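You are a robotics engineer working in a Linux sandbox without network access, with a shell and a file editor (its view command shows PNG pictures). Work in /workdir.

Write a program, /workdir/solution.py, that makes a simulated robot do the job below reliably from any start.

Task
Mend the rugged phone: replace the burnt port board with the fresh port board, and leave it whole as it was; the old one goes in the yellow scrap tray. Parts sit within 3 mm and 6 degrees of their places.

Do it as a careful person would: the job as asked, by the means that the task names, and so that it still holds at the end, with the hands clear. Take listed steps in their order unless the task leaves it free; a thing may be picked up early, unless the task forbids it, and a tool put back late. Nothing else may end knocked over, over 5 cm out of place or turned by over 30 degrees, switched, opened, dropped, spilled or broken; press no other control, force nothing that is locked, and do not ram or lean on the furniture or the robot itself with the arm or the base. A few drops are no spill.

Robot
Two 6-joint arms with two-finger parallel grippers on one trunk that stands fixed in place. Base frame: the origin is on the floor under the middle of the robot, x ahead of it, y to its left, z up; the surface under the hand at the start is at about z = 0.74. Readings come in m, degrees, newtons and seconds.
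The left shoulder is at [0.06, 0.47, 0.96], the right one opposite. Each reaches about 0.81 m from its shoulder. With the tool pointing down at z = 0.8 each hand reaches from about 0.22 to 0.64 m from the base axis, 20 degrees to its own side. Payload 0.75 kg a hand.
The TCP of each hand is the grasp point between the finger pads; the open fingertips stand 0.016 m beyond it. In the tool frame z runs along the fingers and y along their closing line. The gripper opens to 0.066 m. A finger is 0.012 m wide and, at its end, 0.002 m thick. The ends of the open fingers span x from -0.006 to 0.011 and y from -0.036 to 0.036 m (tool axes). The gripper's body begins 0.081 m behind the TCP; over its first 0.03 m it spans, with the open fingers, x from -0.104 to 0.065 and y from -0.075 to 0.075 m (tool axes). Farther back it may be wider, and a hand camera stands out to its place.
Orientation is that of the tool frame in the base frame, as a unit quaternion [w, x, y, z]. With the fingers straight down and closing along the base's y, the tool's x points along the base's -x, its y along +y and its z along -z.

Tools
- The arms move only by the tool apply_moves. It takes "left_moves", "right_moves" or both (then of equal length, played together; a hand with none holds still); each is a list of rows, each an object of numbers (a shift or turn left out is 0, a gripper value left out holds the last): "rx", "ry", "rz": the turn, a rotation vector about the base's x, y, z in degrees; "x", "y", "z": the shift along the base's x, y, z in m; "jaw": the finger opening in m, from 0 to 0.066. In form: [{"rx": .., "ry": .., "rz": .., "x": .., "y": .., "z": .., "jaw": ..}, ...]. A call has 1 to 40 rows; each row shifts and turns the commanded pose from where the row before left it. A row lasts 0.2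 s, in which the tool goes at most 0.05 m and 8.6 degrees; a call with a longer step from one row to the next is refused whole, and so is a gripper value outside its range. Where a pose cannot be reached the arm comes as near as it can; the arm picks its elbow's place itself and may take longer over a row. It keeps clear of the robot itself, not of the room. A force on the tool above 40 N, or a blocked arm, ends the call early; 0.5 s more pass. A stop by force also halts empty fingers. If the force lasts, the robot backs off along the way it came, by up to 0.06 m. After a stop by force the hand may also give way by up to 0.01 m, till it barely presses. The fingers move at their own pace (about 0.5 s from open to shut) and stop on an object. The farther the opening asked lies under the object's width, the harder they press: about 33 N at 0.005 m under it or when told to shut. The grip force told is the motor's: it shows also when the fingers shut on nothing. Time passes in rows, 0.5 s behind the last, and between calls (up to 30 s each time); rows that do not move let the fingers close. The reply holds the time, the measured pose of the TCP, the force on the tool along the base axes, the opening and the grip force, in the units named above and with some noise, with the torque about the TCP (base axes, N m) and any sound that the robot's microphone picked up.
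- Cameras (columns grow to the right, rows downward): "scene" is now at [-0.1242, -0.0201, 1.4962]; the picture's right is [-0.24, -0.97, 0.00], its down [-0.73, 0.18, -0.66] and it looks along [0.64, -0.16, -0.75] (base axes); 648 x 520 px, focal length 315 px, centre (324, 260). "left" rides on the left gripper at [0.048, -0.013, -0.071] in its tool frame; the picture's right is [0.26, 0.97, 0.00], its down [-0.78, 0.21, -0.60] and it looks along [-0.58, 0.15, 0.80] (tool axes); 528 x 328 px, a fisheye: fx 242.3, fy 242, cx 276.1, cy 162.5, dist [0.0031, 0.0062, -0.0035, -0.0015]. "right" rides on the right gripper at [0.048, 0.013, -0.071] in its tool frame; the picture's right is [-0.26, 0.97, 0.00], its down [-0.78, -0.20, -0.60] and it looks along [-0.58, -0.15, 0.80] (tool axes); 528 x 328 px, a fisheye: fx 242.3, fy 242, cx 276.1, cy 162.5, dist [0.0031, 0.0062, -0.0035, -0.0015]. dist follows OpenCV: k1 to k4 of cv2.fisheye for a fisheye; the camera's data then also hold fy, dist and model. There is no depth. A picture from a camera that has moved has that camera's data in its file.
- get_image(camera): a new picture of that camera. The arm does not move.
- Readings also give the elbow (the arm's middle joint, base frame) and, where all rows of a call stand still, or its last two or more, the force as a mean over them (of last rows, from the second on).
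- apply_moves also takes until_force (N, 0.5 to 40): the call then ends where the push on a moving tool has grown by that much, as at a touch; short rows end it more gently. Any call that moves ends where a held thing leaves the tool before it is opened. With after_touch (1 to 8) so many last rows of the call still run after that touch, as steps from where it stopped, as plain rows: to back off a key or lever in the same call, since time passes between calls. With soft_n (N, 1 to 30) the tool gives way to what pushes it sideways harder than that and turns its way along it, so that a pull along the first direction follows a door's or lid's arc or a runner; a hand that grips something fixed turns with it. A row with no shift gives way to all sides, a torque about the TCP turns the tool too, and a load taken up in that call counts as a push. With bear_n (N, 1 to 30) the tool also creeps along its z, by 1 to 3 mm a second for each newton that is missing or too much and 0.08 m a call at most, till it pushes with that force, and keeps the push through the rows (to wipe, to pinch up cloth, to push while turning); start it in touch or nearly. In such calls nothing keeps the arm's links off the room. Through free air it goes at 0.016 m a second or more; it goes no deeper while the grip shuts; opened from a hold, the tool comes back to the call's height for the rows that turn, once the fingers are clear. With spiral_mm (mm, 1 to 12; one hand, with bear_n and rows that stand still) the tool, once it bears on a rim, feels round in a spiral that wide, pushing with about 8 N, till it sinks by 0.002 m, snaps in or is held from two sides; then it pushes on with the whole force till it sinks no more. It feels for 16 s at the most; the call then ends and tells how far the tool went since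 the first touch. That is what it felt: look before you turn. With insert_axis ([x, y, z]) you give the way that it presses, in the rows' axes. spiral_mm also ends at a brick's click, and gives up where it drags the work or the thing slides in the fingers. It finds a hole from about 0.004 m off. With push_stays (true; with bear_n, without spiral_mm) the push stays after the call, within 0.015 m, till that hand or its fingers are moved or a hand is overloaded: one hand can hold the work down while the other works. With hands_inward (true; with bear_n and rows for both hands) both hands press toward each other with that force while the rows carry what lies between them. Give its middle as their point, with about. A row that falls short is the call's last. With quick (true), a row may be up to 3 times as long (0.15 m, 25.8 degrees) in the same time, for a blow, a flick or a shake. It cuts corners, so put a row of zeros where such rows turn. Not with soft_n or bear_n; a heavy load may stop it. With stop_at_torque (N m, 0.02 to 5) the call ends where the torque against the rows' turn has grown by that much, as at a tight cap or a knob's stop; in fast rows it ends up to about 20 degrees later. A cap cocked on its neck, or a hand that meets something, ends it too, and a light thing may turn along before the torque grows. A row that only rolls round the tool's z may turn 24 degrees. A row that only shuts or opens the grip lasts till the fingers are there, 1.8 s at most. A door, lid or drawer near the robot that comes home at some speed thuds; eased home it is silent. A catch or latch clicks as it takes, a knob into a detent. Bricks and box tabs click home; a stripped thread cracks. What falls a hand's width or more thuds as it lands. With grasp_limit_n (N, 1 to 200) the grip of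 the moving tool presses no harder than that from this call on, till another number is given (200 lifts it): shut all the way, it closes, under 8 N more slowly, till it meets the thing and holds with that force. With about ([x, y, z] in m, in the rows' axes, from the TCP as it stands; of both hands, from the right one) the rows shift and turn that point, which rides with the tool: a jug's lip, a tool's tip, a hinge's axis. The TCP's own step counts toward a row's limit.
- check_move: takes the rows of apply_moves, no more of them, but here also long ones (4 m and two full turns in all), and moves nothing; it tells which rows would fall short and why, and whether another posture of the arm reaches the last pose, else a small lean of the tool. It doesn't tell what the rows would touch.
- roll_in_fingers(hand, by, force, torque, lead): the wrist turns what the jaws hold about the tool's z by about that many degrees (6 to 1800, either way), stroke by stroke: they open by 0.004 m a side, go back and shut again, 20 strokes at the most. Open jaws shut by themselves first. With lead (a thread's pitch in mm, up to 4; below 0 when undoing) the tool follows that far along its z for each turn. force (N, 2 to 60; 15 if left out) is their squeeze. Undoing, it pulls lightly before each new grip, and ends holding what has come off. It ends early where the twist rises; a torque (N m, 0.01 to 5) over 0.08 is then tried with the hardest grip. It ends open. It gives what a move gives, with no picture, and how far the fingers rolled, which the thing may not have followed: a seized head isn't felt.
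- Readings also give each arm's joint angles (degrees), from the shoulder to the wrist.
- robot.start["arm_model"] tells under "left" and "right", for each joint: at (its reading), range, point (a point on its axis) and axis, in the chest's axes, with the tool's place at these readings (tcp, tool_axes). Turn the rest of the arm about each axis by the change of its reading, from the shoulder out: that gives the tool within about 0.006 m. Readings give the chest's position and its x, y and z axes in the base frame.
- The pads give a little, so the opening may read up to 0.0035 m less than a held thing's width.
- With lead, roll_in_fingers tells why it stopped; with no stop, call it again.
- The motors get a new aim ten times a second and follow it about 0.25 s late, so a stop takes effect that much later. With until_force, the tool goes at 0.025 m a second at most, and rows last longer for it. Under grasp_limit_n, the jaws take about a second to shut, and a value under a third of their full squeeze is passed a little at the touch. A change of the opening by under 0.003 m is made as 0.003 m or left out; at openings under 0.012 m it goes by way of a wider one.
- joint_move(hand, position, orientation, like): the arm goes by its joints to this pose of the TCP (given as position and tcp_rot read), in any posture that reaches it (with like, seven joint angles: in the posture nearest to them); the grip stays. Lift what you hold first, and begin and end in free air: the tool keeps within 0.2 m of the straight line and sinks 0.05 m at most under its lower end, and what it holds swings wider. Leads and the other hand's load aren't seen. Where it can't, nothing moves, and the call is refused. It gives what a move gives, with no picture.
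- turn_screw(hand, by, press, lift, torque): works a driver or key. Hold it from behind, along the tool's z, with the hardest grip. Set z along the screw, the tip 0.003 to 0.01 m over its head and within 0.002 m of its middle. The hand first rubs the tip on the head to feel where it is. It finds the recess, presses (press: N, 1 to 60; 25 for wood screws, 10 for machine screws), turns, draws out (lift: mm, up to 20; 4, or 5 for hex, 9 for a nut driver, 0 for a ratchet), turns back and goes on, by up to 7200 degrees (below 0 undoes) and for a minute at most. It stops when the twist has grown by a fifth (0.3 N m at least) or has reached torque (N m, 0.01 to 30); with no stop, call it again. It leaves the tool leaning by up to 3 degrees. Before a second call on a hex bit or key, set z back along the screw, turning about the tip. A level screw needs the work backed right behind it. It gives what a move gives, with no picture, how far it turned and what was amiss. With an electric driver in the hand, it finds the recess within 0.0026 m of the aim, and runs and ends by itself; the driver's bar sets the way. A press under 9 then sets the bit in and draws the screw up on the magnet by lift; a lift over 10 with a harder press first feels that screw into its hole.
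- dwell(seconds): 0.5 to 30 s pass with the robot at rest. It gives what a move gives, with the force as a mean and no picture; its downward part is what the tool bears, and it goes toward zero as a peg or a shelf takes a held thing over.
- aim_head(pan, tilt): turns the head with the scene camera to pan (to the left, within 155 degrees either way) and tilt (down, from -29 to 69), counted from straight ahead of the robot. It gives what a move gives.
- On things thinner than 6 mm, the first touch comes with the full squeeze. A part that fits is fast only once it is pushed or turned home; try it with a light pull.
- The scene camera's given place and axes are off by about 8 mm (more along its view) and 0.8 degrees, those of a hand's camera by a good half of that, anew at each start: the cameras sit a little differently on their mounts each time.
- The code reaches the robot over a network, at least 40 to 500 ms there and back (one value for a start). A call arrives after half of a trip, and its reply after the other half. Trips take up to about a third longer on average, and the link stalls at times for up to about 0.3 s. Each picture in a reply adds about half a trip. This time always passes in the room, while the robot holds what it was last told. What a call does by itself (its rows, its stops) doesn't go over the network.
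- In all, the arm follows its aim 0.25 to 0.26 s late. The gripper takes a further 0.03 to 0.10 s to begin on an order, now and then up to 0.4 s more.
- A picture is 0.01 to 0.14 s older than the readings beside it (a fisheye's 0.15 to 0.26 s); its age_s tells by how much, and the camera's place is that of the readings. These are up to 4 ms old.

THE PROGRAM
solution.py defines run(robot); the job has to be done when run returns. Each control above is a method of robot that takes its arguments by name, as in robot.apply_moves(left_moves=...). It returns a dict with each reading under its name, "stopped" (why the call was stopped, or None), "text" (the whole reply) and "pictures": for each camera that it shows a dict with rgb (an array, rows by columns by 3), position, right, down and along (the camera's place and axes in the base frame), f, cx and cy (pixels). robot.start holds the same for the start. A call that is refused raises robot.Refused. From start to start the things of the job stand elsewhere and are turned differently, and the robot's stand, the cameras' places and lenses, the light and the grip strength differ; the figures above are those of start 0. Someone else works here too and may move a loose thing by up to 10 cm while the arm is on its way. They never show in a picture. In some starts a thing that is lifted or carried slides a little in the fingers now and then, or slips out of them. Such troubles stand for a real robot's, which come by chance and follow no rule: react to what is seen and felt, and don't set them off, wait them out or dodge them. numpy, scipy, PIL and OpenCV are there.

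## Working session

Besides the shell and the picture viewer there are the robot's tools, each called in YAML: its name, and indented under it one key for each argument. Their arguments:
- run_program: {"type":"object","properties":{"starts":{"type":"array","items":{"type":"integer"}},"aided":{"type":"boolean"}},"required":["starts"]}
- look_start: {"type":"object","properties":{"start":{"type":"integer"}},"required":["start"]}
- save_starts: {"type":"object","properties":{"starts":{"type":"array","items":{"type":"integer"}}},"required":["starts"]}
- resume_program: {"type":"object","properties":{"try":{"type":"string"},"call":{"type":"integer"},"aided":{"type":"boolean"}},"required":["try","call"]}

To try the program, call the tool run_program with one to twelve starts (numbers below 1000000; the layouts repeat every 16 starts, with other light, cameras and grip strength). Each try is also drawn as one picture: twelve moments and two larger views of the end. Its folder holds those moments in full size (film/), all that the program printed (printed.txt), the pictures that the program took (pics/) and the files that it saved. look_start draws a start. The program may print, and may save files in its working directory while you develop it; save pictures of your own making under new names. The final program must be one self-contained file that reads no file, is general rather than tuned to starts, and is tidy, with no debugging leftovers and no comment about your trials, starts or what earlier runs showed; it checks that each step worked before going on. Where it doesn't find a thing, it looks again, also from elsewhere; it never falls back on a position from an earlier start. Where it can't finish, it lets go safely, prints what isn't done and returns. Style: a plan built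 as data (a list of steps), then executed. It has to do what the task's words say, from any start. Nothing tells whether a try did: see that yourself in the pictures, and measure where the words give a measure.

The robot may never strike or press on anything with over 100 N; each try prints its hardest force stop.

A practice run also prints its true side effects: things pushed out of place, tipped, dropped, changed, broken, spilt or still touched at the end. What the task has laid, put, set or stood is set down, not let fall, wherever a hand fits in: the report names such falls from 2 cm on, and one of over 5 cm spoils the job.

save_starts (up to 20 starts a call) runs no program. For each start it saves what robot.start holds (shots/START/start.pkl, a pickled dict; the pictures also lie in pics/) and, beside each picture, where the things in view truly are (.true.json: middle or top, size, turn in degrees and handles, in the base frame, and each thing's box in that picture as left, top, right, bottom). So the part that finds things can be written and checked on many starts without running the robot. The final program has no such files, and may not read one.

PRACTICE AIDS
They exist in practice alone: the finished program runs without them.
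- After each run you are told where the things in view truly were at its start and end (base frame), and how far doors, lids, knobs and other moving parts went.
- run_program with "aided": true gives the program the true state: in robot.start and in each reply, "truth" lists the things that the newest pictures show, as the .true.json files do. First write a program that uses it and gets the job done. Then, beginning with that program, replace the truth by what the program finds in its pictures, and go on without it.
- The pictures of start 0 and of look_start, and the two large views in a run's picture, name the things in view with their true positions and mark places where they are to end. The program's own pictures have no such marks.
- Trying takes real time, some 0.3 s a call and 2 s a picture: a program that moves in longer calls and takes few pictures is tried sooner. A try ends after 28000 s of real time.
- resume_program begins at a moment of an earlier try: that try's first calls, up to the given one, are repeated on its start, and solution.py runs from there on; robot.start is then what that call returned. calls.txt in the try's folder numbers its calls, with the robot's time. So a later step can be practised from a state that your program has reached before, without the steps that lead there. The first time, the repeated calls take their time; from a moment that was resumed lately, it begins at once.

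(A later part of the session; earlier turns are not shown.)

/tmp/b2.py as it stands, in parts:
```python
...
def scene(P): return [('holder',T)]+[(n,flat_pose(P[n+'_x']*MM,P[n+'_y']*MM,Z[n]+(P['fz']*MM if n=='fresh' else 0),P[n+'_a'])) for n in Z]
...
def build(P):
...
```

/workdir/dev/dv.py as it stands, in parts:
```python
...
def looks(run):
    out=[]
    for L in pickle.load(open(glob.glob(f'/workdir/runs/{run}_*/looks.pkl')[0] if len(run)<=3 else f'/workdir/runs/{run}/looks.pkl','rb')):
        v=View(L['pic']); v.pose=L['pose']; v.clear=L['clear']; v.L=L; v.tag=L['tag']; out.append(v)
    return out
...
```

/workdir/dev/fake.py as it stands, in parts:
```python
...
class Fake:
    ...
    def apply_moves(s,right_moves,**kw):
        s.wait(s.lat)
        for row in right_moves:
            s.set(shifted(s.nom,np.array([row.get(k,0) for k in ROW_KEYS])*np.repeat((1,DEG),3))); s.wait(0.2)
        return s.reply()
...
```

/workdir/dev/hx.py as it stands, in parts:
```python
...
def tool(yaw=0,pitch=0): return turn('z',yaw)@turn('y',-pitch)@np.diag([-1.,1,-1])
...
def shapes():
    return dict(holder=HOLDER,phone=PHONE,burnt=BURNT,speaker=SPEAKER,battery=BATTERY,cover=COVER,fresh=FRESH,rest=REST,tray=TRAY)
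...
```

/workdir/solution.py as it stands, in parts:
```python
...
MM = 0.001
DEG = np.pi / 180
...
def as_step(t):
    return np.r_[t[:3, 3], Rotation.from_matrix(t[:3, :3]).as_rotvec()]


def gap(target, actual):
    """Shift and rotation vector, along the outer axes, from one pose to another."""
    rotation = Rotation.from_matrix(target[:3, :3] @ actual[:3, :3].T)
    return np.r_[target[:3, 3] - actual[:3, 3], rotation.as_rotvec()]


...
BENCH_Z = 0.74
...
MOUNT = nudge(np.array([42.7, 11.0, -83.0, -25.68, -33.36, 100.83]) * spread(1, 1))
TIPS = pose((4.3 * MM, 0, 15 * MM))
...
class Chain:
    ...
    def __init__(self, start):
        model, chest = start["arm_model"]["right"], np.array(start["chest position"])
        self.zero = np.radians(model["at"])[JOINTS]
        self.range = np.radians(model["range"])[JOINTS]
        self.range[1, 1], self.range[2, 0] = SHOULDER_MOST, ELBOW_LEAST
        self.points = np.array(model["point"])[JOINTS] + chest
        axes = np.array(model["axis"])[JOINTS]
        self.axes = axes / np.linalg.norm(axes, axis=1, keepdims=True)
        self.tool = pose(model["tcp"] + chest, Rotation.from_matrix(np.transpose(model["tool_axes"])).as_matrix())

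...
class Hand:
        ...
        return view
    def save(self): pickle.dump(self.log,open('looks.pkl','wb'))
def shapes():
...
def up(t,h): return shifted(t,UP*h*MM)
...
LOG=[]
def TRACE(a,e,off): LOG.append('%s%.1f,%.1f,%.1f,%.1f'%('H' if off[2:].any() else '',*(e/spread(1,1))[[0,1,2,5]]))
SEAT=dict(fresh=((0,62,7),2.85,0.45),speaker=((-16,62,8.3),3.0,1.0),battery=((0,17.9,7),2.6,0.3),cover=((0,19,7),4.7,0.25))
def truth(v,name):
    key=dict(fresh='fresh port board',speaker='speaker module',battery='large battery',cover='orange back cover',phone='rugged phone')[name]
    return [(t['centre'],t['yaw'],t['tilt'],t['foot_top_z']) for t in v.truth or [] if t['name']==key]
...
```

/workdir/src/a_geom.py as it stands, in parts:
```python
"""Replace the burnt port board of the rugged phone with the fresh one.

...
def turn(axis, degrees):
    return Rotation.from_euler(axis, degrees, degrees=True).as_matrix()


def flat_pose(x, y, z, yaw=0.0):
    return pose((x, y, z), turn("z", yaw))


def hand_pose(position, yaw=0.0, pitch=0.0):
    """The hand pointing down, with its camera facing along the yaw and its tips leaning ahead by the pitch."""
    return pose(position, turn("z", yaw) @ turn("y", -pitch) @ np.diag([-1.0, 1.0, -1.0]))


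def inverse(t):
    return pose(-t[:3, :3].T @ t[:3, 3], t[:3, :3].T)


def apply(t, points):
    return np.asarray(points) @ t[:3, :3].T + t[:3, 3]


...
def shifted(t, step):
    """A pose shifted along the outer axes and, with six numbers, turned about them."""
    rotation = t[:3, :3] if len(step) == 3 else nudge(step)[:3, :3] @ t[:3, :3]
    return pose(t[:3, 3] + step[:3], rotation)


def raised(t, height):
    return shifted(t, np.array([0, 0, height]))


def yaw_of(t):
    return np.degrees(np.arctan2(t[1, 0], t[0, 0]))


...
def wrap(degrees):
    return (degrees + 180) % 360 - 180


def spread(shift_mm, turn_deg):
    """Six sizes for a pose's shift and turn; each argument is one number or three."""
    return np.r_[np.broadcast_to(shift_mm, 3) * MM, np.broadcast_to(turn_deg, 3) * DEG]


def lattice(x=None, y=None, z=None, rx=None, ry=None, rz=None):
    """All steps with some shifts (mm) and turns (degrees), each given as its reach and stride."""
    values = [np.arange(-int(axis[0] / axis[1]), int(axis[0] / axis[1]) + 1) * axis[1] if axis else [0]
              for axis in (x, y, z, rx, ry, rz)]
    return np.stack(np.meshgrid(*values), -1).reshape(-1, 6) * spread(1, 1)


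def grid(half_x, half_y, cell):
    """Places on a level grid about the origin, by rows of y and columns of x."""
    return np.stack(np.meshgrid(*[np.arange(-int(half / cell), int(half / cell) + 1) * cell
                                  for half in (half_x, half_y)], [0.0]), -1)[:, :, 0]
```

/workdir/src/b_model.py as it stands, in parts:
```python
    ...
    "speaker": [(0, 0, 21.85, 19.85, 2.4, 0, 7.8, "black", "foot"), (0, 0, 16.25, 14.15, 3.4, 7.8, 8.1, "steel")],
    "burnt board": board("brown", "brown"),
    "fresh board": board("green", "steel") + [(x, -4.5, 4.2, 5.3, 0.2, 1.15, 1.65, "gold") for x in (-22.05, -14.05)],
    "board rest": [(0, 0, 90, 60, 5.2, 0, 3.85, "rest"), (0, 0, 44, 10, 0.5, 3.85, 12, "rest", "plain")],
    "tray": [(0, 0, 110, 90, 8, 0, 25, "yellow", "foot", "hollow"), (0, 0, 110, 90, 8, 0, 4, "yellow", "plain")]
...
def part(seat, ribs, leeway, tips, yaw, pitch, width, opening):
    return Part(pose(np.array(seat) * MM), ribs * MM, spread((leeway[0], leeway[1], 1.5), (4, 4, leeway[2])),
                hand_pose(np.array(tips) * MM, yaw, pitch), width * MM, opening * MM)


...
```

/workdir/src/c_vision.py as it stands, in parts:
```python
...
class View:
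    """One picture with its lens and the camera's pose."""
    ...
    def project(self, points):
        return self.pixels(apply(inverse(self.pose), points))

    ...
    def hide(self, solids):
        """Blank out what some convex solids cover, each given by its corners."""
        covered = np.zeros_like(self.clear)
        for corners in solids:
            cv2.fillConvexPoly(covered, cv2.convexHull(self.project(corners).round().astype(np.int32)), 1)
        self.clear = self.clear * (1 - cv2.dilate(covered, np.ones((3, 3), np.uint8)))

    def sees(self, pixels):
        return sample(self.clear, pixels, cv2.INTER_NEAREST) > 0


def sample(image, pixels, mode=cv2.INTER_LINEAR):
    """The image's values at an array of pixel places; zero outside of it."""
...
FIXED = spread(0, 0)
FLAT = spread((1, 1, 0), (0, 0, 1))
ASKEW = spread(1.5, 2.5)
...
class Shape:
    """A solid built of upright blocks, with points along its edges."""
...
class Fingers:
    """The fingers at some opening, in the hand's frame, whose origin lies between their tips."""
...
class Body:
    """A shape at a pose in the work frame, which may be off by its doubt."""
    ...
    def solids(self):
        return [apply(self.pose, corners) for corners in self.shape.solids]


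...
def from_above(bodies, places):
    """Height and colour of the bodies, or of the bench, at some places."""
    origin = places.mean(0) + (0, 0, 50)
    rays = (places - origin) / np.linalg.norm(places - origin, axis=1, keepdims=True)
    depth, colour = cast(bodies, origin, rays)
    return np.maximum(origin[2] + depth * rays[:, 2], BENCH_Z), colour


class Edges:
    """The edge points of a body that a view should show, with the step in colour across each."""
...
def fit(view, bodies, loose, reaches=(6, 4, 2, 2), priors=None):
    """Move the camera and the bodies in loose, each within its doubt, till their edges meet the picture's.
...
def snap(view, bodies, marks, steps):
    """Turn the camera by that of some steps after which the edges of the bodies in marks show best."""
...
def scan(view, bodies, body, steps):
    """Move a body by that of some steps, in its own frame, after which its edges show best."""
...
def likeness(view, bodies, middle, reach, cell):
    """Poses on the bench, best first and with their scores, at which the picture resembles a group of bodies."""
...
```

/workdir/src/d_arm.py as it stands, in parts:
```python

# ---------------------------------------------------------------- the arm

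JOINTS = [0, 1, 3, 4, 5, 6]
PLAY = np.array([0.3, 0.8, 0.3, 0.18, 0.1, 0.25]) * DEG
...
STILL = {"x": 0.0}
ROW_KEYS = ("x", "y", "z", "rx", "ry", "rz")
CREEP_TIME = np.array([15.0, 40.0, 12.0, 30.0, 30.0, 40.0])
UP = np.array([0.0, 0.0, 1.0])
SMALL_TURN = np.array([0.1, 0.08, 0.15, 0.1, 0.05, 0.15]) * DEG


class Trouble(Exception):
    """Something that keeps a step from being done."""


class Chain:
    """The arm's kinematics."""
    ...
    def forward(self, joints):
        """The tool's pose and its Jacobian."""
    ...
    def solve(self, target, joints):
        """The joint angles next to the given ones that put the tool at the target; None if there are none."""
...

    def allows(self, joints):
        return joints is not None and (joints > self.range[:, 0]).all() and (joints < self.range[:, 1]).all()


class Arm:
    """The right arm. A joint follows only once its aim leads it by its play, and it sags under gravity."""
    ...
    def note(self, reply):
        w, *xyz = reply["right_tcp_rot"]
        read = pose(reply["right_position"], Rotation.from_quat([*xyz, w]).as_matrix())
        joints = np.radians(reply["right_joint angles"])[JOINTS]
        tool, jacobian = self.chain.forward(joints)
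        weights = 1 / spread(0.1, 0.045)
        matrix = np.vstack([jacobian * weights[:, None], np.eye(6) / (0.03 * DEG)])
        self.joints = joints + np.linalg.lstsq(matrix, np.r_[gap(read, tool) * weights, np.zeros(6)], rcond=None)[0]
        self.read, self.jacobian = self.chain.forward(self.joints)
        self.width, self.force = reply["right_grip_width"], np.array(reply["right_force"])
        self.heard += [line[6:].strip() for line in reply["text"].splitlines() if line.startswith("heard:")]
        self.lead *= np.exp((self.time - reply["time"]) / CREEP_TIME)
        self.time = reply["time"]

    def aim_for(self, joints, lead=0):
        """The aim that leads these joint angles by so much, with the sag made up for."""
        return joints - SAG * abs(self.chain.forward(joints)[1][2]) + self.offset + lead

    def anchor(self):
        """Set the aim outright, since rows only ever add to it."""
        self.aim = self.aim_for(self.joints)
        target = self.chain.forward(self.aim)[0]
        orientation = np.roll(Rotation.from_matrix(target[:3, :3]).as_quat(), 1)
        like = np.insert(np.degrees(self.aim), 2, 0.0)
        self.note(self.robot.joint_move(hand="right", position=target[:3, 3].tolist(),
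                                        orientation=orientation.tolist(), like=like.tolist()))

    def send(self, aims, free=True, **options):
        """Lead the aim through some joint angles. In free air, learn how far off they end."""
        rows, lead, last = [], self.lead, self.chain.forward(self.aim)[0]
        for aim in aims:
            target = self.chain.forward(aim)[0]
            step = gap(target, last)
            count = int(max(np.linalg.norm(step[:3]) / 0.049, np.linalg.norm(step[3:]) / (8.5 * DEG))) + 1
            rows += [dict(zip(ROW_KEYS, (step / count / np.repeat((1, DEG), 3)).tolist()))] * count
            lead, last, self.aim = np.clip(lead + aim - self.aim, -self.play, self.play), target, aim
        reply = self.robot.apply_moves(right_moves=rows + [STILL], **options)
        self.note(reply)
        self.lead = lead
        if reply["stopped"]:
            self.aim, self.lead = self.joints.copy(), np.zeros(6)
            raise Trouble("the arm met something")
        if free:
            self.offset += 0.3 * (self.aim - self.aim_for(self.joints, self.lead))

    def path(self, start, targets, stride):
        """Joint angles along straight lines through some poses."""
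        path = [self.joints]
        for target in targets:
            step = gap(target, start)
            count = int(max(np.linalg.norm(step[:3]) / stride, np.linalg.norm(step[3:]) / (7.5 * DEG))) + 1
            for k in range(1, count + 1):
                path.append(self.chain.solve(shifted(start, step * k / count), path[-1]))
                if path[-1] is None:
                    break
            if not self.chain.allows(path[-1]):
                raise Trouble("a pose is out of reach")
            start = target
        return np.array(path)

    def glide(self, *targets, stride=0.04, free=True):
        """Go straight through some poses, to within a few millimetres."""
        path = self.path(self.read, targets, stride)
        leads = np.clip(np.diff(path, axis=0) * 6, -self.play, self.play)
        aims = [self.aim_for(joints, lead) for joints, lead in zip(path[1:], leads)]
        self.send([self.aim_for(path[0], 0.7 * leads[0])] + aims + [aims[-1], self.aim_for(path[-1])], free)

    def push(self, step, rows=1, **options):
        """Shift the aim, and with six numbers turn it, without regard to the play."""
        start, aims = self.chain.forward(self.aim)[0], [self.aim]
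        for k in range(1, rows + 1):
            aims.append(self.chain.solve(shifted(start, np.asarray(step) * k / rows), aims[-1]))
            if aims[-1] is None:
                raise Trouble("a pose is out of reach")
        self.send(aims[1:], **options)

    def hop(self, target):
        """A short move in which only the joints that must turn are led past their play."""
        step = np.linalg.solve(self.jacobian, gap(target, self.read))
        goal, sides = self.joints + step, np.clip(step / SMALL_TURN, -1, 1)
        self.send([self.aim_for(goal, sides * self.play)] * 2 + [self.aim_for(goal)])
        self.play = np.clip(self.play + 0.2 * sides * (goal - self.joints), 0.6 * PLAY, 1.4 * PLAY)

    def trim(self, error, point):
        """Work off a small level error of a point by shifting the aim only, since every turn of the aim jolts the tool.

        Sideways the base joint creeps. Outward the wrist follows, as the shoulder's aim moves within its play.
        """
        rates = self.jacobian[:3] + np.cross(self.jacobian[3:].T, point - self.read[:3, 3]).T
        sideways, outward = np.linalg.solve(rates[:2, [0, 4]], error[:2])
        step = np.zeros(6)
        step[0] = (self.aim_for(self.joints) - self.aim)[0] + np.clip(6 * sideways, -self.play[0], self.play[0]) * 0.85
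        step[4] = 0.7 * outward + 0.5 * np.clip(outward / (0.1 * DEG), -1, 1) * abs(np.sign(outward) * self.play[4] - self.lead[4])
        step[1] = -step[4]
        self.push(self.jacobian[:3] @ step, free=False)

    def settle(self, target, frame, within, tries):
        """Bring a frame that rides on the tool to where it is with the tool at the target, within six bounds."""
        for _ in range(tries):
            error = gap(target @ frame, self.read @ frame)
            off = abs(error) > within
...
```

```bash
cd /workdir; 
python3 - <<'E'
s=open('/workdir/src/d_arm.py').read()
s=s.replace('''UP = np.array([0.0, 0.0, 1.0])
''','')
s=s.replace('''class Trouble(Exception):
    """Something that keeps a step from being done."""


''','')
s=s.replace('''    def allows(self, joints):
        return joints is not None and (joints > self.range[:, 0]).all() and (joints < self.range[:, 1]).all()
''','''    def allows(self, joints, margin=0):
        return joints is not None and ((joints > self.range[:, 0] + margin) & (joints < self.range[:, 1] - margin)).all()

    def posture(self, target):
        """The joint angles, with the elbow up, that put the tool at the target; None if there are none."""
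        away = target[:3, 3] - self.points[0]
        bearing = np.degrees(np.arctan2(away[1], away[0]))
        return self.solve(target, np.radians([bearing, 40, 65, 0, 75, wrap(bearing - yaw_of(target) + 180)]))
''')
s=s.replace('''        self.width, self.force = reply["right_grip_width"], np.array(reply["right_force"])
        self.heard += [line[6:].strip() for line in reply["text"].splitlines() if line.startswith("heard:")]
''','''        self.width, self.twist = reply["right_grip_width"], reply["right_ft_torque"][2]
        for line in reply["text"].splitlines():
            self.heard += line.replace(",", " ").split()[1:] if line.startswith("heard:") else []
''')
a=s.index('    def send('); b=s.index('    def path(')
s=s[:a]+'''    def send(self, aims, free=True):
        """Lead the aim through some joint angles. In free air, learn how far off they end."""
        rows, lead, last = [], self.lead, self.chain.forward(self.aim)[0]
        for aim in aims:
            target = self.chain.forward(aim)[0]
            step = gap(target, last)
            count = int(max(np.linalg.norm(step[:3]) / 0.049, np.linalg.norm(step[3:]) / (8.5 * DEG))) + 1
            rows += [dict(zip(ROW_KEYS, (step / count / spread(1 / MM, 1)).tolist()))] * count
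            lead, last, self.aim = np.clip(lead + aim - self.aim, -self.play, self.play), target, aim
        for first in range(0, len(rows), 39):
            self.play_rows(rows[first:first + 39] + [STILL])
        self.lead = lead
        if free:
            self.offset += 0.3 * (self.aim - self.aim_for(self.joints, self.lead))

    def play_rows(self, rows, **options):
        reply = self.robot.apply_moves(right_moves=rows, **options)
        self.note(reply)
        if reply["stopped"]:
            raise Trouble(f"the arm was {reply['stopped']}")

'''+s[b:]
s=s.replace('''        self.aim = self.aim_for(self.joints)
        target =''','''        self.aim, self.lead = self.aim_for(self.joints), np.zeros(6)
        target =''')
a=s.index('    def glide(')
s=s[:a]+'''    def glide(self, *targets, stride=0.04, free=True):
        """Go straight through some poses, to within a few millimetres."""
        path = self.path(self.read, targets, stride)
        leads = np.clip(np.diff(path, axis=0) * 6, -self.play, self.play)
        aims = [self.aim_for(joints, lead) for joints, lead in zip(path[1:], leads)]
        self.send([self.aim_for(path[0], 0.7 * leads[0])] + aims + [aims[-1], self.aim_for(path[-1])], free)

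    def push(self, step, rows=1):
        """Shift the aim, and with six numbers turn it, without regard to the play."""
        start, aims = self.chain.forward(self.aim)[0], [self.aim]
        for k in range(1, rows + 1):
            aims.append(self.chain.solve(shifted(start, np.asarray(step) * k / rows), aims[-1]))
            if aims[-1] is None:
                raise Trouble("a pose is out of reach")
        self.send(aims[1:], free=False)

    def hop(self, target):
        """A short move in which only the joints that must turn are led past their play."""
        step = np.linalg.solve(self.jacobian, gap(target, self.read))
        goal, sides = self.joints + step, np.clip(step / SMALL_TURN, -1, 1)
        self.send([self.aim_for(goal, sides * self.play)] * 2 + [self.aim_for(goal)])
        self.play = np.clip(self.play + 0.2 * sides * (goal - self.joints), 0.6 * PLAY, 1.4 * PLAY)

    def trim(self, error, point, urge):
        """Work off a small level error of a point by shifting the aim only, since every turn of the aim jolts the tool.

        Sideways the base joint creeps. Outward the wrist follows, as the shoulder's aim moves within its play.
        """
        rates = self.jacobian[:3] + np.cross(self.jacobian[3:].T, point - self.read[:3, 3]).T
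        sideways, outward = np.linalg.solve(rates[:2, [0, 4]], error[:2])
        slack = abs(np.sign(outward) * self.play[4] - self.lead[4])
        step = np.zeros(6)
        step[0] = (self.aim_for(self.joints) - self.aim)[0] + urge * np.clip(6 * sideways, -self.play[0], self.play[0])
        step[4] = 0.7 * outward + 0.5 * np.clip(outward / (0.1 * DEG), -1, 1) * slack
        step[1] = -step[4]
        self.push(self.jacobian[:3] @ step)

    def settle(self, target, frame, within, tries):
        """Bring a frame that rides on the tool to where it is with the tool at the target, within six bounds."""
        trims = 0
        for _ in range(tries):
            error = gap(target @ frame, self.read @ frame)
            off = abs(error) > within
            if not off.any():
                return
            if off[2:].any() or np.linalg.norm(error[:2]) > 1.8 * MM or trims == 7:
                self.hop(target)
                trims = 0
            else:
                self.trim(error, (self.read @ frame)[:3, 3], 0.9 + 0.08 * trims)
                trims += 1

    def jaws(self, width):
        self.play_rows([{"jaw": float(width)}, STILL])

    def press(self, force):
        """Push along the fingers with some force, and draw back."""
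        self.play_rows([STILL] * 12, bear_n=force)
        self.play_rows([{"z": 0.008}] * 4 + [STILL])
        self.anchor()
'''
s=s.replace('''

# ---------------------------------------------------------------- the arm''','''

# ---------------------------------------------------------------- the arm''')
open('/workdir/src/d_arm.py','w').write(s)
E
cat > src/e_bench.py <<'E'


# ---------------------------------------------------------------- the bench

MAP_CELL = 2 * MM
MAP_REACH = 0.36


def agrees(match, share=0.5):
    return match.count >= 12 and match.share >= share


class Bench:
    """The things whose places are known, and a map of the distance to everything else."""

    def __init__(self):
        self.shapes = {name: Shape(blocks) for name, blocks in SHAPES.items()}
        self.things, self.last_seen, self.middle, self.clearance = {}, {}, None, None

    def bodies(self, but=None):
        return [body for body in self.things.values() if body is not but]

    def put(self, name, at, doubt=FLAT):
        self.things[name] = Body(self.shapes[name], at, doubt, name)
        return self.things[name]

    def lose(self, name):
        self.last_seen[name] = self.things.pop(name).pose[:2, 3]

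    def seat(self, name):
        return self.things["phone"].pose @ PARTS[name].seat

    def put_phone(self, at):
        """Take the holder to stand at some pose, with the whole phone in it. Returns what shows of them."""
        self.middle = at[:2, 3]
        self.put("holder", at, FIXED)
        self.put("phone", raised(at, 10 * MM))
        for name in ("cover", "battery", "speaker", "burnt board"):
            self.put(name, self.seat(name))
        return [self.things[name] for name in ("holder", "phone", "cover")]

    def match_phone(self, view, middle, reach, cell):
        """The pose at which a picture shows the closed phone in its holder, or None."""
        group = self.put_phone(flat_pose(*middle, BENCH_Z))
        for score, at in likeness(view, group, middle, reach, cell)[:1]:
            group, told = self.put_phone(at), view.pose
            matches = fit(view, group, {view: spread(10, 1.5), **dict.fromkeys(group, FIXED)}, (4, 3, 2))
            at, view.pose = told @ inverse(view.pose) @ at, told
            if score > 0.4 and agrees(matches[group[0]]) and agrees(matches[group[2]]):
                return at
        return None

    def level_under(self, body):
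        """The height at which a body would lie level where it is."""
        x, y, width, length = body.shape.blocks[0, :4]
        places = apply(body.pose, grid(width / 2, length / 2, 4 * MM).reshape(-1, 3) + (x, y, 0))
        below = [other for other in self.bodies(body) if body.name in PARTS and other.name != "cover"]
        return np.percentile(from_above(below, places)[0], 85)

    def refit(self, view, body):
        """Fit a body that may have shifted, lying level or else askew. Returns the match."""
        bodies = self.bodies(body) + [body]
        start = body.pose = flat_pose(*body.pose[:2, 3], self.level_under(body), yaw_of(body.pose))
        scan(view, bodies, body, lattice(x=(8, 1), y=(8, 1), rz=(8, 2)))
        level = fit(view, bodies, {body: 3 * FLAT})[body]
        flat, body.doubt = body.pose, FLAT
        if body.name not in PARTS or agrees(level, 0.85):
            return level
        best = level, flat
        for body.pose in (flat, start):
            scan(view, bodies, body, lattice((4, 1), (4, 1), (6, 2), (16, 8), (16, 8)))
            askew = fit(view, bodies, {body: 3 * ASKEW})[body]
            if agrees(askew, max(level.share + 0.12, best[0].share)):
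                best, body.doubt = (askew, body.pose), ASKEW
        match, body.pose = best
        return match

    def locate(self, view, name):
        """Seek a thing all over a picture. Returns whether it was found."""
        body, eye, found = Body(self.shapes[name], flat_pose(0, 0, BENCH_Z), name=name), view.pose[:3, 3], []
        cell = np.clip(body.shape.size[:2].min() / 10, 1.2 * MM, 3 * MM)
        for score, at in likeness(view, [body], eye[:2] + view.pose[:2, 2] * (eye[2] - BENCH_Z) / 2, 0.27, cell):
            if score > 0.3 and (self.clearance is None or self.room(self.clearance, at[:3, 3]) > 0):
                body.pose = at
                body.pose = shifted(at, (eye - at[:3, 3]) * (self.level_under(body) - BENCH_Z) / (eye[2] - BENCH_Z))
                match = self.refit(view, body)
                if agrees(match, 0.6):
                    found.append((score * match.share, body.pose, body.doubt))
        if found:
            self.put(name, *max(found, key=lambda entry: entry[0])[1:])
        return bool(found)

    def map_clutter(self, view):
        """Note, for each place, the distance to the next that shows neither the bench top nor a known thing."""
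        places = grid(MAP_REACH, MAP_REACH, MAP_CELL) + (*self.middle, BENCH_Z)
        pixels = view.project(places)
        seen = view.sees(pixels)
        view.hide([corners for body in self.bodies() for corners in body.solids()])
        known = cv2.dilate((seen & ~view.sees(pixels)).astype(np.uint8), np.ones((7, 7), np.uint8)) > 0
        tones = np.log(cv2.GaussianBlur(sample(view.colour, pixels), (0, 0), 1.2) + 1e-3)
        hues = tones - tones.mean(-1, keepdims=True)
        near = seen & ~known & (np.linalg.norm(places[..., :2] - self.middle, axis=-1) < 0.15)
        bare = seen & (np.linalg.norm(hues - np.median(hues[near], axis=0), axis=-1) < 0.09)
        clutter = cv2.morphologyEx((~bare & ~known).astype(np.uint8), cv2.MORPH_OPEN, np.ones((3, 3), np.uint8))
        self.clearance = cv2.distanceTransform(1 - clutter, cv2.DIST_L2, 5) * MAP_CELL

    def cells(self, points):
        return (points[..., :2] - self.middle + MAP_REACH) / MAP_CELL

    def room(self, distances, points):
        return sample(distances, self.cells(points), cv2.INTER_NEAREST)

    def free_spots(self, name):
        """Poses, best first, at which a part can lie on the bench with room for the hand."""
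        taken = np.zeros(self.clearance.shape, np.uint8)
        for corners in (c for body in self.bodies(self.things[name]) for c in body.solids()):
            cv2.fillConvexPoly(taken, cv2.convexHull(self.cells(corners).round().astype(np.int32)), 1)
        nearest = np.minimum(cv2.distanceTransform(1 - taken, cv2.DIST_L2, 5) * MAP_CELL, self.clearance)
        grasp, half = PARTS[name].grasp, self.shapes[name].size
        fingers = apply(grasp, grid(6 * MM, PARTS[name].opening / 2 + 6 * MM, 3 * MM).reshape(-1, 3))
        footprint = np.vstack([grid(1, 1, 1 / 6).reshape(-1, 3) * half, fingers])
        places, spots = grid(0.27, 0.27, 5 * MM).reshape(-1, 1, 3) + (*self.middle, BENCH_Z), []
        for yaw in range(-120, 61, 15):
            rotation = turn("z", yaw).T
            room = self.room(nearest, places + footprint @ rotation).min(1)
            overhead = self.room(self.clearance, places + grasp[:3, 3] @ rotation)[:, 0]
            way = np.linalg.norm(places[:, 0] - self.seat(name)[:3, 3], axis=1)
            merit = 8 * np.minimum(room, 14 * MM) + 3 * np.minimum(overhead, 65 * MM) - way - 0.1 * MM * abs(yaw)
            spots += [(merit[k], (*places[k, 0], yaw)) for k in np.nonzero((room > 5 * MM) & (overhead > 40 * MM))[0]]
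        return (flat_pose(*spot) for _, spot in sorted(spots, reverse=True))
E
cat > src/f_hand.py <<'E'


# ---------------------------------------------------------------- the hand and its camera

CARRY_Z = BENCH_Z + 45 * MM
WIDE_OPEN = 0.066
IN_FINGERS = spread((2, 0.4, 3), (0.6, 3, 0.6))


class Hand:
    """The right hand in the work frame: the arm's readings, with the correction that the last picture gave."""

    def __init__(self, robot, bench):
        self.robot, self.bench, self.arm = robot, bench, Arm(robot)
        self.mount, self.correction, self.fixed_at = MOUNT, np.zeros(6), self.arm.read
        self.held, self.grip, self.matches = None, None, {}

    @property
    def pose(self):
        return shifted(self.arm.read @ TIPS, self.correction)

    def reading(self, target):
        return shifted(target, -self.correction) @ inverse(TIPS)

    def reaches(self, target):
        return self.arm.chain.allows(self.arm.chain.posture(self.reading(target)), 1.5 * DEG)

    def holding(self, at):
        """The hand's pose that puts the held part at some pose."""
        return at @ inverse(self.grip)

    def glide(self, target, **options):
        self.arm.glide(self.reading(target), **options)

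    def settle(self, target, within, tries, frame=np.eye(4)):
        self.arm.settle(self.reading(target), TIPS @ frame, within, tries)

    def aloft(self, target):
        """A pose raised, if need be, till the fingers and what they hold pass over everything on the bench."""
        points = apply(self.grip, np.vstack(self.held.shape.solids)) if self.held else [(0, 0, 12 * MM)]
        return raised(target, max(CARRY_Z - apply(target, points)[:, 2].min(), 0))

    def rise(self):
        if self.aloft(self.pose)[2, 3] > self.pose[2, 3] + 3 * MM:
            self.glide(self.aloft(self.pose), stride=0.015)

    def travel(self, target):
        """Go up, and across to a pose or to the carrying height over it. The wrist turns the way its stops allow."""
        self.rise()
        chain, end = self.arm.chain, self.reading(self.aloft(target))
        joints = chain.posture(end)
        if not chain.allows(joints):
            raise Trouble("a pose is out of reach")
        halfway = pose((self.arm.read + end)[:3, 3] / 2, chain.forward((self.arm.joints + joints) / 2)[0][:3, :3])
        self.arm.glide(halfway, end, stride=0.025 if self.held else 0.04)

    def picture(self):
        view = View(self.robot.get_image(camera="right")["pictures"]["right"])
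        view.pose = self.pose @ self.mount
        view.hide(Body(Fingers(self.arm.width), self.pose).solids())
        return view

    def calibrate(self, picture):
        """Find how the camera sits on the hand from a picture of the open fingers. Returns whether they showed."""
        view, fingers = View(picture), Body(Fingers(self.arm.width), inverse(MOUNT))
        view.pose = np.eye(4)
        scan(view, [], fingers, lattice((12, 1), (8, 1), (12, 1.5)))
        view.pose, fingers.pose = inverse(fingers.pose), np.eye(4)
        match = fit(view, [], {view: spread(3, 0.5), fingers: FIXED}, (5, 3, 2))[fingers]
        self.mount = view.pose
        return agrees(match, 0.6)

    def look(self):
        """Take a picture, and from it correct the poses of the hand, of what it holds and of the things in sight."""
        self.feel()
        view = self.picture()
        clear = view.clear
        if self.held:
            self.held.pose = self.pose @ self.grip
            self.follow(view)
            view.hide(self.held.solids())
        self.fix(view, min(np.linalg.norm(gap(self.arm.read, self.fixed_at) / spread(150, 90)), 1.5))
        if self.held:
            self.held.pose = self.pose @ self.grip
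        view.clear = clear
        return view

    def fix(self, view, unrest):
        """Fit the camera to those things that lie where they did; the unrest tells how far the hand has come."""
        bodies = self.bench.bodies(self.held)
        before = {thing: thing.pose for thing in [view] + bodies}
        doubt, reach = spread(0.8 + 4 * unrest, 0.35 + 1.4 * unrest), (0.5 + 2.5 * unrest, 0.5)
        marks, self.matches = bodies, {}
        while marks:
            snap(view, bodies, marks, lattice(rx=reach, ry=reach))
            self.matches.update(fit(view, bodies, {view: doubt, **{b: b.doubt for b in marks}}, priors=before))
            stray = [body for body in marks if self.matches[body].count >= 12 and not agrees(self.matches[body], 0.4)]
            if not stray and any(agrees(self.matches[body]) for body in marks):
                self.correction = gap(view.pose @ inverse(self.mount), self.arm.read @ TIPS)
                self.fixed_at = self.arm.read
                return
            for thing, at in before.items():
                thing.pose = at
            marks = [body for body in marks if stray and body not in stray]

    def follow(self, view):
        """Note where the held part has slid to, if the picture shows that it has."""
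        held, bodies = self.held, self.bench.bodies()
        kept = fit(view, bodies, {held: FIXED}, (3,))[held]
        points = Edges(view, held, bodies).points
        pixels = view.project(apply(held.pose, points))
        slider = Body(held.shape.moved(self.grip), self.pose)
        others = self.bench.bodies(held) + [slider]

    def hold(self, body):
        self.held, self.grip = body, inverse(self.pose) @ body.pose

    def feel(self):
        """Check that the fingers still hold their part."""
        if self.held and self.arm.width < PARTS[self.held.name].width - 4 * MM:
            name, self.held.pose, self.held = self.held.name, self.pose @ self.grip, None
            self.bench.lose(name)
            raise Trouble(f"the {name} slipped out of the fingers")

    def let_go(self, at):
        """Open the fingers, and take the part to come to rest at some pose."""
        body, self.held = self.held, None
        body.pose, body.doubt = at, FLAT
        self.arm.jaws(PARTS[body.name].opening)
E
```

```text
(no output)
```

```bash
cd /workdir; 
python3 - <<'E'
s=open('/workdir/src/f_hand.py').read()
a=s.index('    def follow('); b=s.index('    def hold(')
s=s[:a]+'''    def follow(self, view):
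        """Note where the held part has slid to, if the picture shows that it has. Returns its match."""
        held, bodies, axes = self.held, self.bench.bodies(), self.grip[:3, :3]
        kept, edges = held.pose, Edges(view, held, bodies)
        match = fit(view, bodies, {held: FIXED}, (2,))[held]
        scan(view, bodies, held, (SLIDES.reshape(-1, 3) @ axes).reshape(-1, 6))
        doubt = (IN_FINGERS.reshape(2, 3) @ abs(axes)).ravel()
        slid = fit(view, bodies, {held: doubt}, (4, 2, 2), {held: kept})[held]
        moves = abs(((view.project(apply(held.pose, edges.points)) - edges.pixels) * edges.normals).sum(1))
        if agrees(slid, max(match.share + 0.04, 0.45)) and (moves > 1.5).mean() > 0.1:
            self.grip, match = inverse(self.pose) @ held.pose, slid
        held.pose = self.pose @ self.grip
        return match

'''+s[b:]
s=s.replace('''IN_FINGERS = spread((2, 0.4, 3), (0.6, 3, 0.6))
''','''IN_FINGERS = spread((2, 0.4, 3), (0.6, 3, 0.6))
SLIDES = lattice(x=(8, 1), z=(8, 1), ry=(12, 3))
''')
s=s.replace('''        clear = view.clear
        if self.held:
            self.held.pose = self.pose @ self.grip
            self.follow(view)
''','''        clear, self.matches = view.clear, {}
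        if self.held:
            self.held.pose = self.pose @ self.grip
            self.matches[self.held] = self.follow(view)
''')
s=s.replace("marks, self.matches = bodies, {}","marks = bodies")
open('/workdir/src/f_hand.py','w').write(s)
E
cat > src/g_job.py <<'E'


# ---------------------------------------------------------------- the job

ATTEMPTS = 5
HOVER = 1.3 * MM
PRESS_FORCES = (22, 29)


class Job:
    """The steps of the plan. Each checks its own result, raises Trouble if that is wrong, and can be tried again."""

    def __init__(self, robot):
        self.robot, self.bench = robot, Bench()
        self.hand = Hand(robot, self.bench)
        self.arm = self.hand.arm

    # ---- finding things

    def make_ready(self):
        """Move the left hand out of the way, and learn how the right one's camera sits."""
        aside = max(0.27 - self.robot.start["left_position"][1], 0)
        self.robot.apply_moves(left_moves=[{"y": aside / 8}] * 8)
        self.arm.anchor()
        self.arm.jaws(WIDE_OPEN)

    def calibrate(self):
        for back in (0, 0.04, 0.04):
            self.hand.glide(shifted(self.hand.pose, np.array([-back, back, 0])))
            if self.hand.calibrate(self.robot.get_image(camera="right")["pictures"]["right"]):
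                return
        raise Trouble("the fingers don't show in the hand's camera")

    def find_phone(self):
        """Find the phone with the head's camera, and then fix the hand against it with its own."""
        for aim in (None, (-15, 55), (-40, 50), (15, 50)):
            if aim:
                self.robot.aim_head(pan=aim[0], tilt=aim[1])
            self.scene = View(self.robot.get_image(camera="scene")["pictures"]["scene"])
            at = self.bench.match_phone(self.scene, (0.5, -0.1), 0.45, 3 * MM)
            if at is not None:
                break
        else:
            raise Trouble("the phone can't be found")
        holder = flat_pose(*at[:2, 3], BENCH_Z, yaw_of(at))
        for offset in ((-0.13, 0, 0.22), (-0.1, -0.03, 0.19), (-0.16, 0.03, 0.19)):
            self.hand.travel(hand_pose(holder[:3, 3] + offset))
            view = self.hand.picture()
            at = self.bench.match_phone(view, holder[:2, 3], 0.22, 2 * MM)
            self.bench.put_phone(holder)
            if at is not None:
                view.pose = holder @ inverse(at) @ view.pose
                self.hand.fix(view, 1.5)
                return
        raise Trouble("the phone doesn't show in the hand's camera")

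    def survey(self):
        """Find the things round the phone, and the bare places between them."""
        view = self.hand.look()
        for name in ("tray", "board rest", "fresh board"):
            self.bench.locate(view, name)
        self.find("tray")
        self.find("fresh board")
        bodies, view = self.bench.bodies(), self.scene
        fit(view, bodies, {view: spread(15, 1.5), **dict.fromkeys(bodies, FIXED)}, (4, 3, 2))
        self.bench.map_clutter(view)

    def lookouts(self, name):
        """Poses from which to seek a thing: round where it was last seen, and then over the whole bench."""
        last, middle = self.bench.last_seen.get(name, self.bench.middle - (0.1, 0)), self.bench.middle
        places = [(last, 0.08 if self.hand.held else 0.15, yaw) for yaw in (0, 60, -50)]
        places += [(middle + offset, 0.2, 0) for offset in ((-0.1, 0), (0, 0), (-0.1, 0.1), (0.08, -0.08), (0, -0.1))]
        poses = [flat_pose(*xy, BENCH_Z, yaw) @ hand_pose((-0.07, 0, height)) for xy, height, yaw in places]
        return [at for at in poses if self.hand.reaches(at)]

    def find(self, name):
        """The body of a thing; if its place isn't known, it is sought from one lookout after another."""
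        for lookout in self.lookouts(name):
            if name in self.bench.things:
                break
            if not self.hand.held:
                self.arm.jaws(WIDE_OPEN)
            self.hand.travel(lookout)
            view = self.hand.look()
            rest = self.bench.things.get("board rest")
            if name == "fresh board" and not (rest and agrees(self.hand.matches[rest])):
                self.bench.things.pop("board rest", None)
                self.bench.locate(view, "board rest")
            self.bench.locate(view, name)
        if name not in self.bench.things:
            raise Trouble(f"the {name} can't be found")
        return self.bench.things[name]

    def sight(self, body):
        """Look, and make sure that a thing still lies where it did."""
        view = self.hand.look()
        if not agrees(self.hand.matches[body], 0.6) and not agrees(self.bench.refit(view, body)):
            self.bench.lose(body.name)
            raise Trouble(f"the {body.name} isn't where it was")

    # ---- taking and setting down

    def clipped(self):
        """Whether the cover is fast on the phone, going by the last sound of its clips."""
        return (["snap"] + [sound for sound in self.arm.heard if sound in ("pop", "snap")])[-1] == "snap"

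    def take(self, name):
        """Grip a part and lift it to the carrying height."""
        hand, spec = self.hand, PARTS[name]
        if hand.held:
            return
        body = self.find(name)
        clear = body.shape.size[2] - spec.grasp[2, 3]
        hand.travel(raised(body.pose @ spec.grasp, clear + 25 * MM))
        self.arm.jaws(spec.opening)
        self.sight(body)
        hand.glide(raised(body.pose @ spec.grasp, clear + 6 * MM), stride=0.02)
        for height, within in ((clear + 5 * MM, spread((1.2, 1.2, 2), 1.5)), (0, spread((1, 1, 0.7), 1.5))):
            self.sight(body)
            if not height:
                hand.glide(body.pose @ spec.grasp)
                self.sight(body)
            hand.settle(raised(body.pose @ spec.grasp, height), within, 12)
        self.arm.jaws(0)
        if abs(self.arm.width - spec.width) > 2 * MM:
            raise Trouble(f"the fingers missed the {name}")
        self.sight(body)
        hand.hold(body)
        gripped = hand.pose
        if name == "cover" and self.clipped():
            self.unclip()
        hand.glide(raised(gripped, 14 * MM), stride=0.005, free=False)
        hand.look()
        hand.rise()

    def unclip(self):
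        """Twist the phone against its holder, so that it stays down, and pull at the cover till it pops off."""
        arm, start, twisted = self.arm, self.arm.read[2, 3], 0
        for pulls in range(30):
            more = np.clip((0.72 + arm.twist) / 0.17, 0, min(1.5, 10 - twisted))
            arm.push(np.array([0, 0, 2.5 * MM * (pulls >= 2), 0, 0, more * DEG]), rows=2)
            twisted += more
            if not self.clipped():
                return arm.anchor()
            if arm.read[2, 3] > start + 5 * MM:
                break
        arm.anchor()
        self.hand.glide(raised(self.hand.pose, start - arm.read[2, 3]), stride=0.003, free=False)
        self.hand.let_go(self.bench.seat("cover"))
        raise Trouble("the cover didn't come off")

    def set_down(self, at):
        """Lower the held part to a pose, let go and draw the hand up."""
        hand, body = self.hand, self.hand.held
        hand.glide(hand.holding(raised(at, 7 * MM)), stride=0.015)
        hand.look()
        hand.glide(hand.holding(at), free=False)
        hand.look()
        hand.let_go(flat_pose(*body.pose[:2, 3], at[2, 3], yaw_of(body.pose)))
        hand.rise()
        self.sight(body)

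    def lay_aside(self, name):
        """Take a part and lay it on a bare place of the bench."""
        hand = self.hand
        self.take(name)
        spot = next((at for at in self.bench.free_spots(name) if hand.reaches(hand.holding(at))), None)
        if spot is None:
            raise Trouble(f"there is no room for the {name}")
        hand.travel(hand.holding(spot))
        hand.look()
        self.set_down(spot)

    def scrap(self, name):
        """Take a part and lay it in the middle of the tray."""
        hand = self.hand
        self.take(name)
        tray = self.find("tray")
        middle = lambda: flat_pose(*tray.pose[:2, 3], BENCH_Z + 4 * MM, (yaw_of(tray.pose) + 70) % 180 - 70)
        hand.travel(hand.holding(middle()))
        self.sight(tray)
        self.set_down(middle())
        self.sight(tray)
        if (abs(apply(inverse(tray.pose), self.bench.things[name].pose[:3, 3])) > (0.035, 0.03, 0.012)).any():
            raise Trouble(f"the {name} isn't in the tray")

    def put_in(self, name):
        """Take a part, bring it just over the ribs of its seat in the phone and let it sink in."""
        hand, spec = self.hand, PARTS[name]
        self.take(name)
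        body = hand.held
        over = lambda height: raised(self.bench.seat(name), spec.ribs + height)
        corner = np.linalg.norm(body.shape.size[:2])
        within = np.r_[np.minimum(spec.leeway[:2] / 3, 0.7 * MM), 1.1 * MM, 1.3 * DEG, 1.3 * DEG, 0.4 * MM / corner]
        hand.travel(hand.holding(over(0)))
        hand.look()
        hand.glide(hand.holding(over(HOVER + 1.5 * MM) @ pose((0, 1.5 * MM * (name == "cover"), 0))), stride=0.01)
        for slack in np.linspace(1.25, 2, 9):
            hand.look()
            if (abs(gap(over(HOVER), body.pose)) < within * slack).all():
                break
            hand.settle(hand.holding(over(HOVER)), within * slack / 1.25, 14, hand.grip)
        else:
            raise Trouble(f"the {name} doesn't come to rest over its seat")
        hand.let_go(self.bench.seat(name))
        hand.rise()
        self.check_seated(name)

    def check_seated(self, name):
        body = self.find(name)
        match = self.bench.refit(self.hand.look(), body)
        if not agrees(match):
            self.bench.lose(name)
        if not agrees(match) or (abs(as_step(inverse(self.bench.seat(name)) @ body.pose)) > PARTS[name].leeway).any():
            raise Trouble(f"the {name} isn't in its seat")

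    def close_up(self):
        """Lay the cover on, and press it by its handle till it snaps home."""
        hand = self.hand
        self.put_in("cover")
        for force in PRESS_FORCES:
            if self.clipped():
                break
            self.arm.jaws(0)
            cover = self.bench.things["cover"]
            for height in (12 * MM, 4 * MM):
                hand.glide(cover.pose @ hand_pose((0, 0, cover.shape.size[2] + height), 90), stride=0.015)
                hand.look()
            self.arm.press(force)
        if not self.clipped():
            raise Trouble("the cover didn't snap home")

    def withdraw(self):
        self.hand.rise()
        self.arm.jaws(WIDE_OPEN)
        self.hand.glide(raised(self.hand.pose, max(BENCH_Z + 0.16 - self.hand.pose[2, 3], 0)))

    # ---- when something goes wrong

    def recover(self):
        """Bring the hand up into free air, opened unless it holds its part."""
        self.arm.anchor()
        if not self.hand.held and self.arm.width < WIDE_OPEN - 8 * MM:
            self.arm.jaws(self.arm.width + 8 * MM)
        self.hand.rise()

    def attempt(self, *actions):
        """Do some actions in turn. Returns what went wrong, or None."""
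        try:
            for action in actions:
                action()
        except (Trouble, self.robot.Refused) as trouble:
            try:
                self.hand.feel()
            except Trouble as slip:
                return slip
            return trouble
        return None

    def do(self, step):
        """Carry out a step, trying again after a trouble. Returns whether it is done."""
        for _ in range(ATTEMPTS):
            trouble = self.attempt(lambda: step.action(self, *step.things))
            if not trouble:
                return True
            print(f"{step.words}: {trouble}")
            self.attempt(self.recover)
        return False

    def give_up(self):
        """Lay down what the hand holds, on a bare place or else where it is, and clear away."""
        if self.hand.held:
            self.attempt(lambda: self.lay_aside(self.hand.held.name))
        if self.hand.held:
            body = self.hand.held
            self.attempt(self.recover, lambda: self.set_down(
                flat_pose(*body.pose[:2, 3], self.bench.level_under(body), yaw_of(body.pose))))
        self.attempt(self.recover, self.withdraw)


# ---------------------------------------------------------------- the plan

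Step = namedtuple("Step", "words action things", defaults=[()])

PLAN = [
    Step("make the arms ready", Job.make_ready),
    Step("calibrate the hand's camera", Job.calibrate),
    Step("find the phone", Job.find_phone),
    Step("find the tray and the fresh board", Job.survey),
    Step("take the cover off", Job.lay_aside, ["cover"]),
    Step("take the battery out", Job.lay_aside, ["battery"]),
    Step("take the speaker out", Job.lay_aside, ["speaker"]),
    Step("put the burnt board in the tray", Job.scrap, ["burnt board"]),
    Step("put the fresh board in", Job.put_in, ["fresh board"]),
    Step("put the speaker back", Job.put_in, ["speaker"]),
    Step("put the battery back", Job.put_in, ["battery"]),
    Step("press the cover home", Job.close_up),
    Step("draw the hand away", Job.withdraw),
]


def run(robot):
    job = Job(robot)
    for index, step in enumerate(PLAN):
        if not job.do(step):
            job.give_up()
            print("Not done: " + "; ".join(left.words for left in PLAN[index:]) + ".")
            return
    print("The phone is mended, and the burnt board lies in the tray.")
E
cat > dev/hooks.py <<'E'


# ---- dev hooks
import pickle, time, traceback
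np.set_printoptions(precision=2, suppress=True, linewidth=220)
LOG=[]; SET=[]; JOB=[]
def mm(t): return as_step(t)/spread(1,1)
KEY={'fresh board':'fresh port board','burnt board':'burnt port board','speaker':'speaker module','battery':'large battery','cover':'orange back cover','phone':'rugged phone','tray':'yellow scrap tray','board rest':'board rest'}
def _wrap(cls,name,f):
    old=getattr(cls,name); setattr(cls,name,lambda self,*a,**k: f(old,self,*a,**k))
class Spy:
    def __init__(s,r): s.r=r; s.last=None; s.truth=None; s.calls=0
    def __getattr__(s,n):
        f=getattr(s.r,n)
        if n in('start','Refused'): return f
        def g(**k):
            s.calls+=1; out=f(**k)
            if n=='get_image': s.last=out['pictures'][k['camera']]; s.truth=out.get('truth')
            for l in out.get('text','').splitlines():
                if l.startswith('heard'): print('      ',l)
            if out.get('stopped'): print('       STOP',out['stopped'])
            return out
        return g
def _look(old,h):
    c=h.correction; g=h.grip; t=time.process_time(); v=old(h); T=h.bench.things; ph=inverse(T['phone'].pose)
    who=[f.name for f in traceback.extract_stack()[:-2] if f.name not in('<lambda>','_look','look','sight','attempt','do','_do','run','<module>')][-1]
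    print(f'{h.arm.time:5.0f} #{h.robot.calls} L{len(LOG)} {who} tips',mm(ph@h.pose)[:3].round(1),'dc',((h.correction-c)/spread(1,1)).round(1),' '.join(f'{b.name[:4]}:{m.share:.2f}/{m.count}' for b,m in h.matches.items() if m.count>=12))
    if h.held: print('        ','SLID' if g is not h.grip else 'held',mm(inverse(h.grip))[:3].round(1),'at',mm(ph@h.held.pose).round(1),'w',h.arm.width,[(t['centre'],t['yaw'],t['tilt']) for t in h.robot.truth or [] if t['name']==KEY[h.held.name]] or '')
    record(h,v,who); return v
def record(h,v,tag):
    pic=dict(h.robot.last); pic['rgb']=cv2.imencode('.png',pic['rgb'])[1]
    LOG.append(dict(tag=tag,call=h.robot.calls,pic=pic,pose=v.pose,truth=h.robot.truth,things={n:(b.pose.copy(),b.doubt) for n,b in h.bench.things.items()},read=h.arm.read,width=h.arm.width,mount=h.mount,correction=h.correction,held=h.held and h.held.name,grip=h.grip,heard=list(h.arm.heard),middle=h.bench.middle,last_seen=dict(h.bench.last_seen)))
_wrap(Hand,'look',_look)
def _settle(old,a,target,frame,within,tries):
    SET.clear(); SET.append((target,frame)); old(a,target,frame,within,tries)
    if len(SET)>1: print('         settle',' '.join(SET[1:]),'->',(gap(target@frame,a.read@frame)/spread(1,1)).round(1))
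    SET.clear()
_wrap(Arm,'settle',_settle)
def _mv(tag):
    def f(old,a,*args):
        if SET: SET.append(tag+'%.1f,%.1f,%.1f,%.1f'%tuple((gap(SET[0][0]@SET[0][1],a.read@SET[0][1])/spread(1,1))[[0,1,2,5]]))
        old(a,*args)
    return f
_wrap(Arm,'hop',_mv('H')); _wrap(Arm,'trim',_mv(''))
def _push(old,a,step,rows=1):
    old(a,step,rows)
    if not SET: print('         push',(np.asarray(step)[[2,5]]/(MM,DEG)).round(1),'read',(a.read[:3,3]/MM).round(1),'twist',a.twist,'w',a.width)
_wrap(Arm,'push',_push)
def _do(old,j,step):
    print(f'== {step.words} (t={j.arm.time:.0f}, call {j.robot.calls})'); return old(j,step)
_wrap(Job,'do',_do)
def _refit(old,b,view,body):
    m=old(b,view,body); print('         refit',body.name,f'{m.share:.2f}/{m.count}','askew' if body.doubt is ASKEW else '',mm(inverse(b.things['phone'].pose)@body.pose).round(1)); return m
_wrap(Bench,'refit',_refit)
def _locate(old,b,view,name):
    r=old(b,view,name); print('      locate',name,r and mm(b.things[name].pose).round(1)); return r
_wrap(Bench,'locate',_locate)
def _letgo(old,h,at):
    if h.held: print('         RELEASE',h.held.name,(gap(h.held.pose,at)/spread(1,1)).round(2))
    old(h,at)
_wrap(Hand,'let_go',_letgo)
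def _cal(old,h,p):
    r=old(h,p); print('      mount',r,(gap(h.mount,MOUNT)/spread(1,1)).round(1)); return r
_wrap(Hand,'calibrate',_cal)
def _mp(old,b,view,*a):
    r=old(b,view,*a); print('      match_phone',None if r is None else mm(r).round(1)); return r
_wrap(Bench,'match_phone',_mp)
def _init(old,j,robot): old(j,robot); JOB.append(j)
_wrap(Job,'__init__',_init)
_run=run
def save():
    j=JOB[0]; pickle.dump(dict(looks=LOG,clearance=j.bench.clearance,model=j.robot.start['arm_model'],scene=getattr(j,'scene',None) and j.scene.pose),open('looks.pkl','wb'))
def resume(robot,run,index):
    D=pickle.load(open(f'/workdir/runs/{run}/looks.pkl','rb')); L=D['looks'][index]; robot.start['arm_model']=D['model']
    j=Job(Spy(robot)); b,h=j.bench,j.hand; b.clearance,b.middle,b.last_seen=D['clearance'],L['middle'],L['last_seen']
    for n,(at,d) in L['things'].items(): b.put(n,at,d)
    h.mount,h.correction,j.arm.heard=L['mount'],L['correction'],L['heard']
    if L['held']: h.held,h.grip=b.things[L['held']],L['grip']
    j.arm.anchor(); return j
def run(robot):
    try: _run(Spy(robot))
    finally: save()
E
cat > dev/build.sh <<'E'
#!/bin/bash
# build.sh [extra files...]
cd /workdir; cat src/[a-g]_*.py "$@" > solution.py; python3 -m py_compile solution.py && wc -l solution.py
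E
chmod +x dev/build.sh; echo 'PLAN[4:]=[]' > /tmp/x.py; dev/build.sh dev/hooks.py /tmp/x.py; ls src
```

```text
1394 solution.py
a_geom.py
b_model.py
c_vision.py
d_arm.py
e_bench.py
f_hand.py
g_job.py
```

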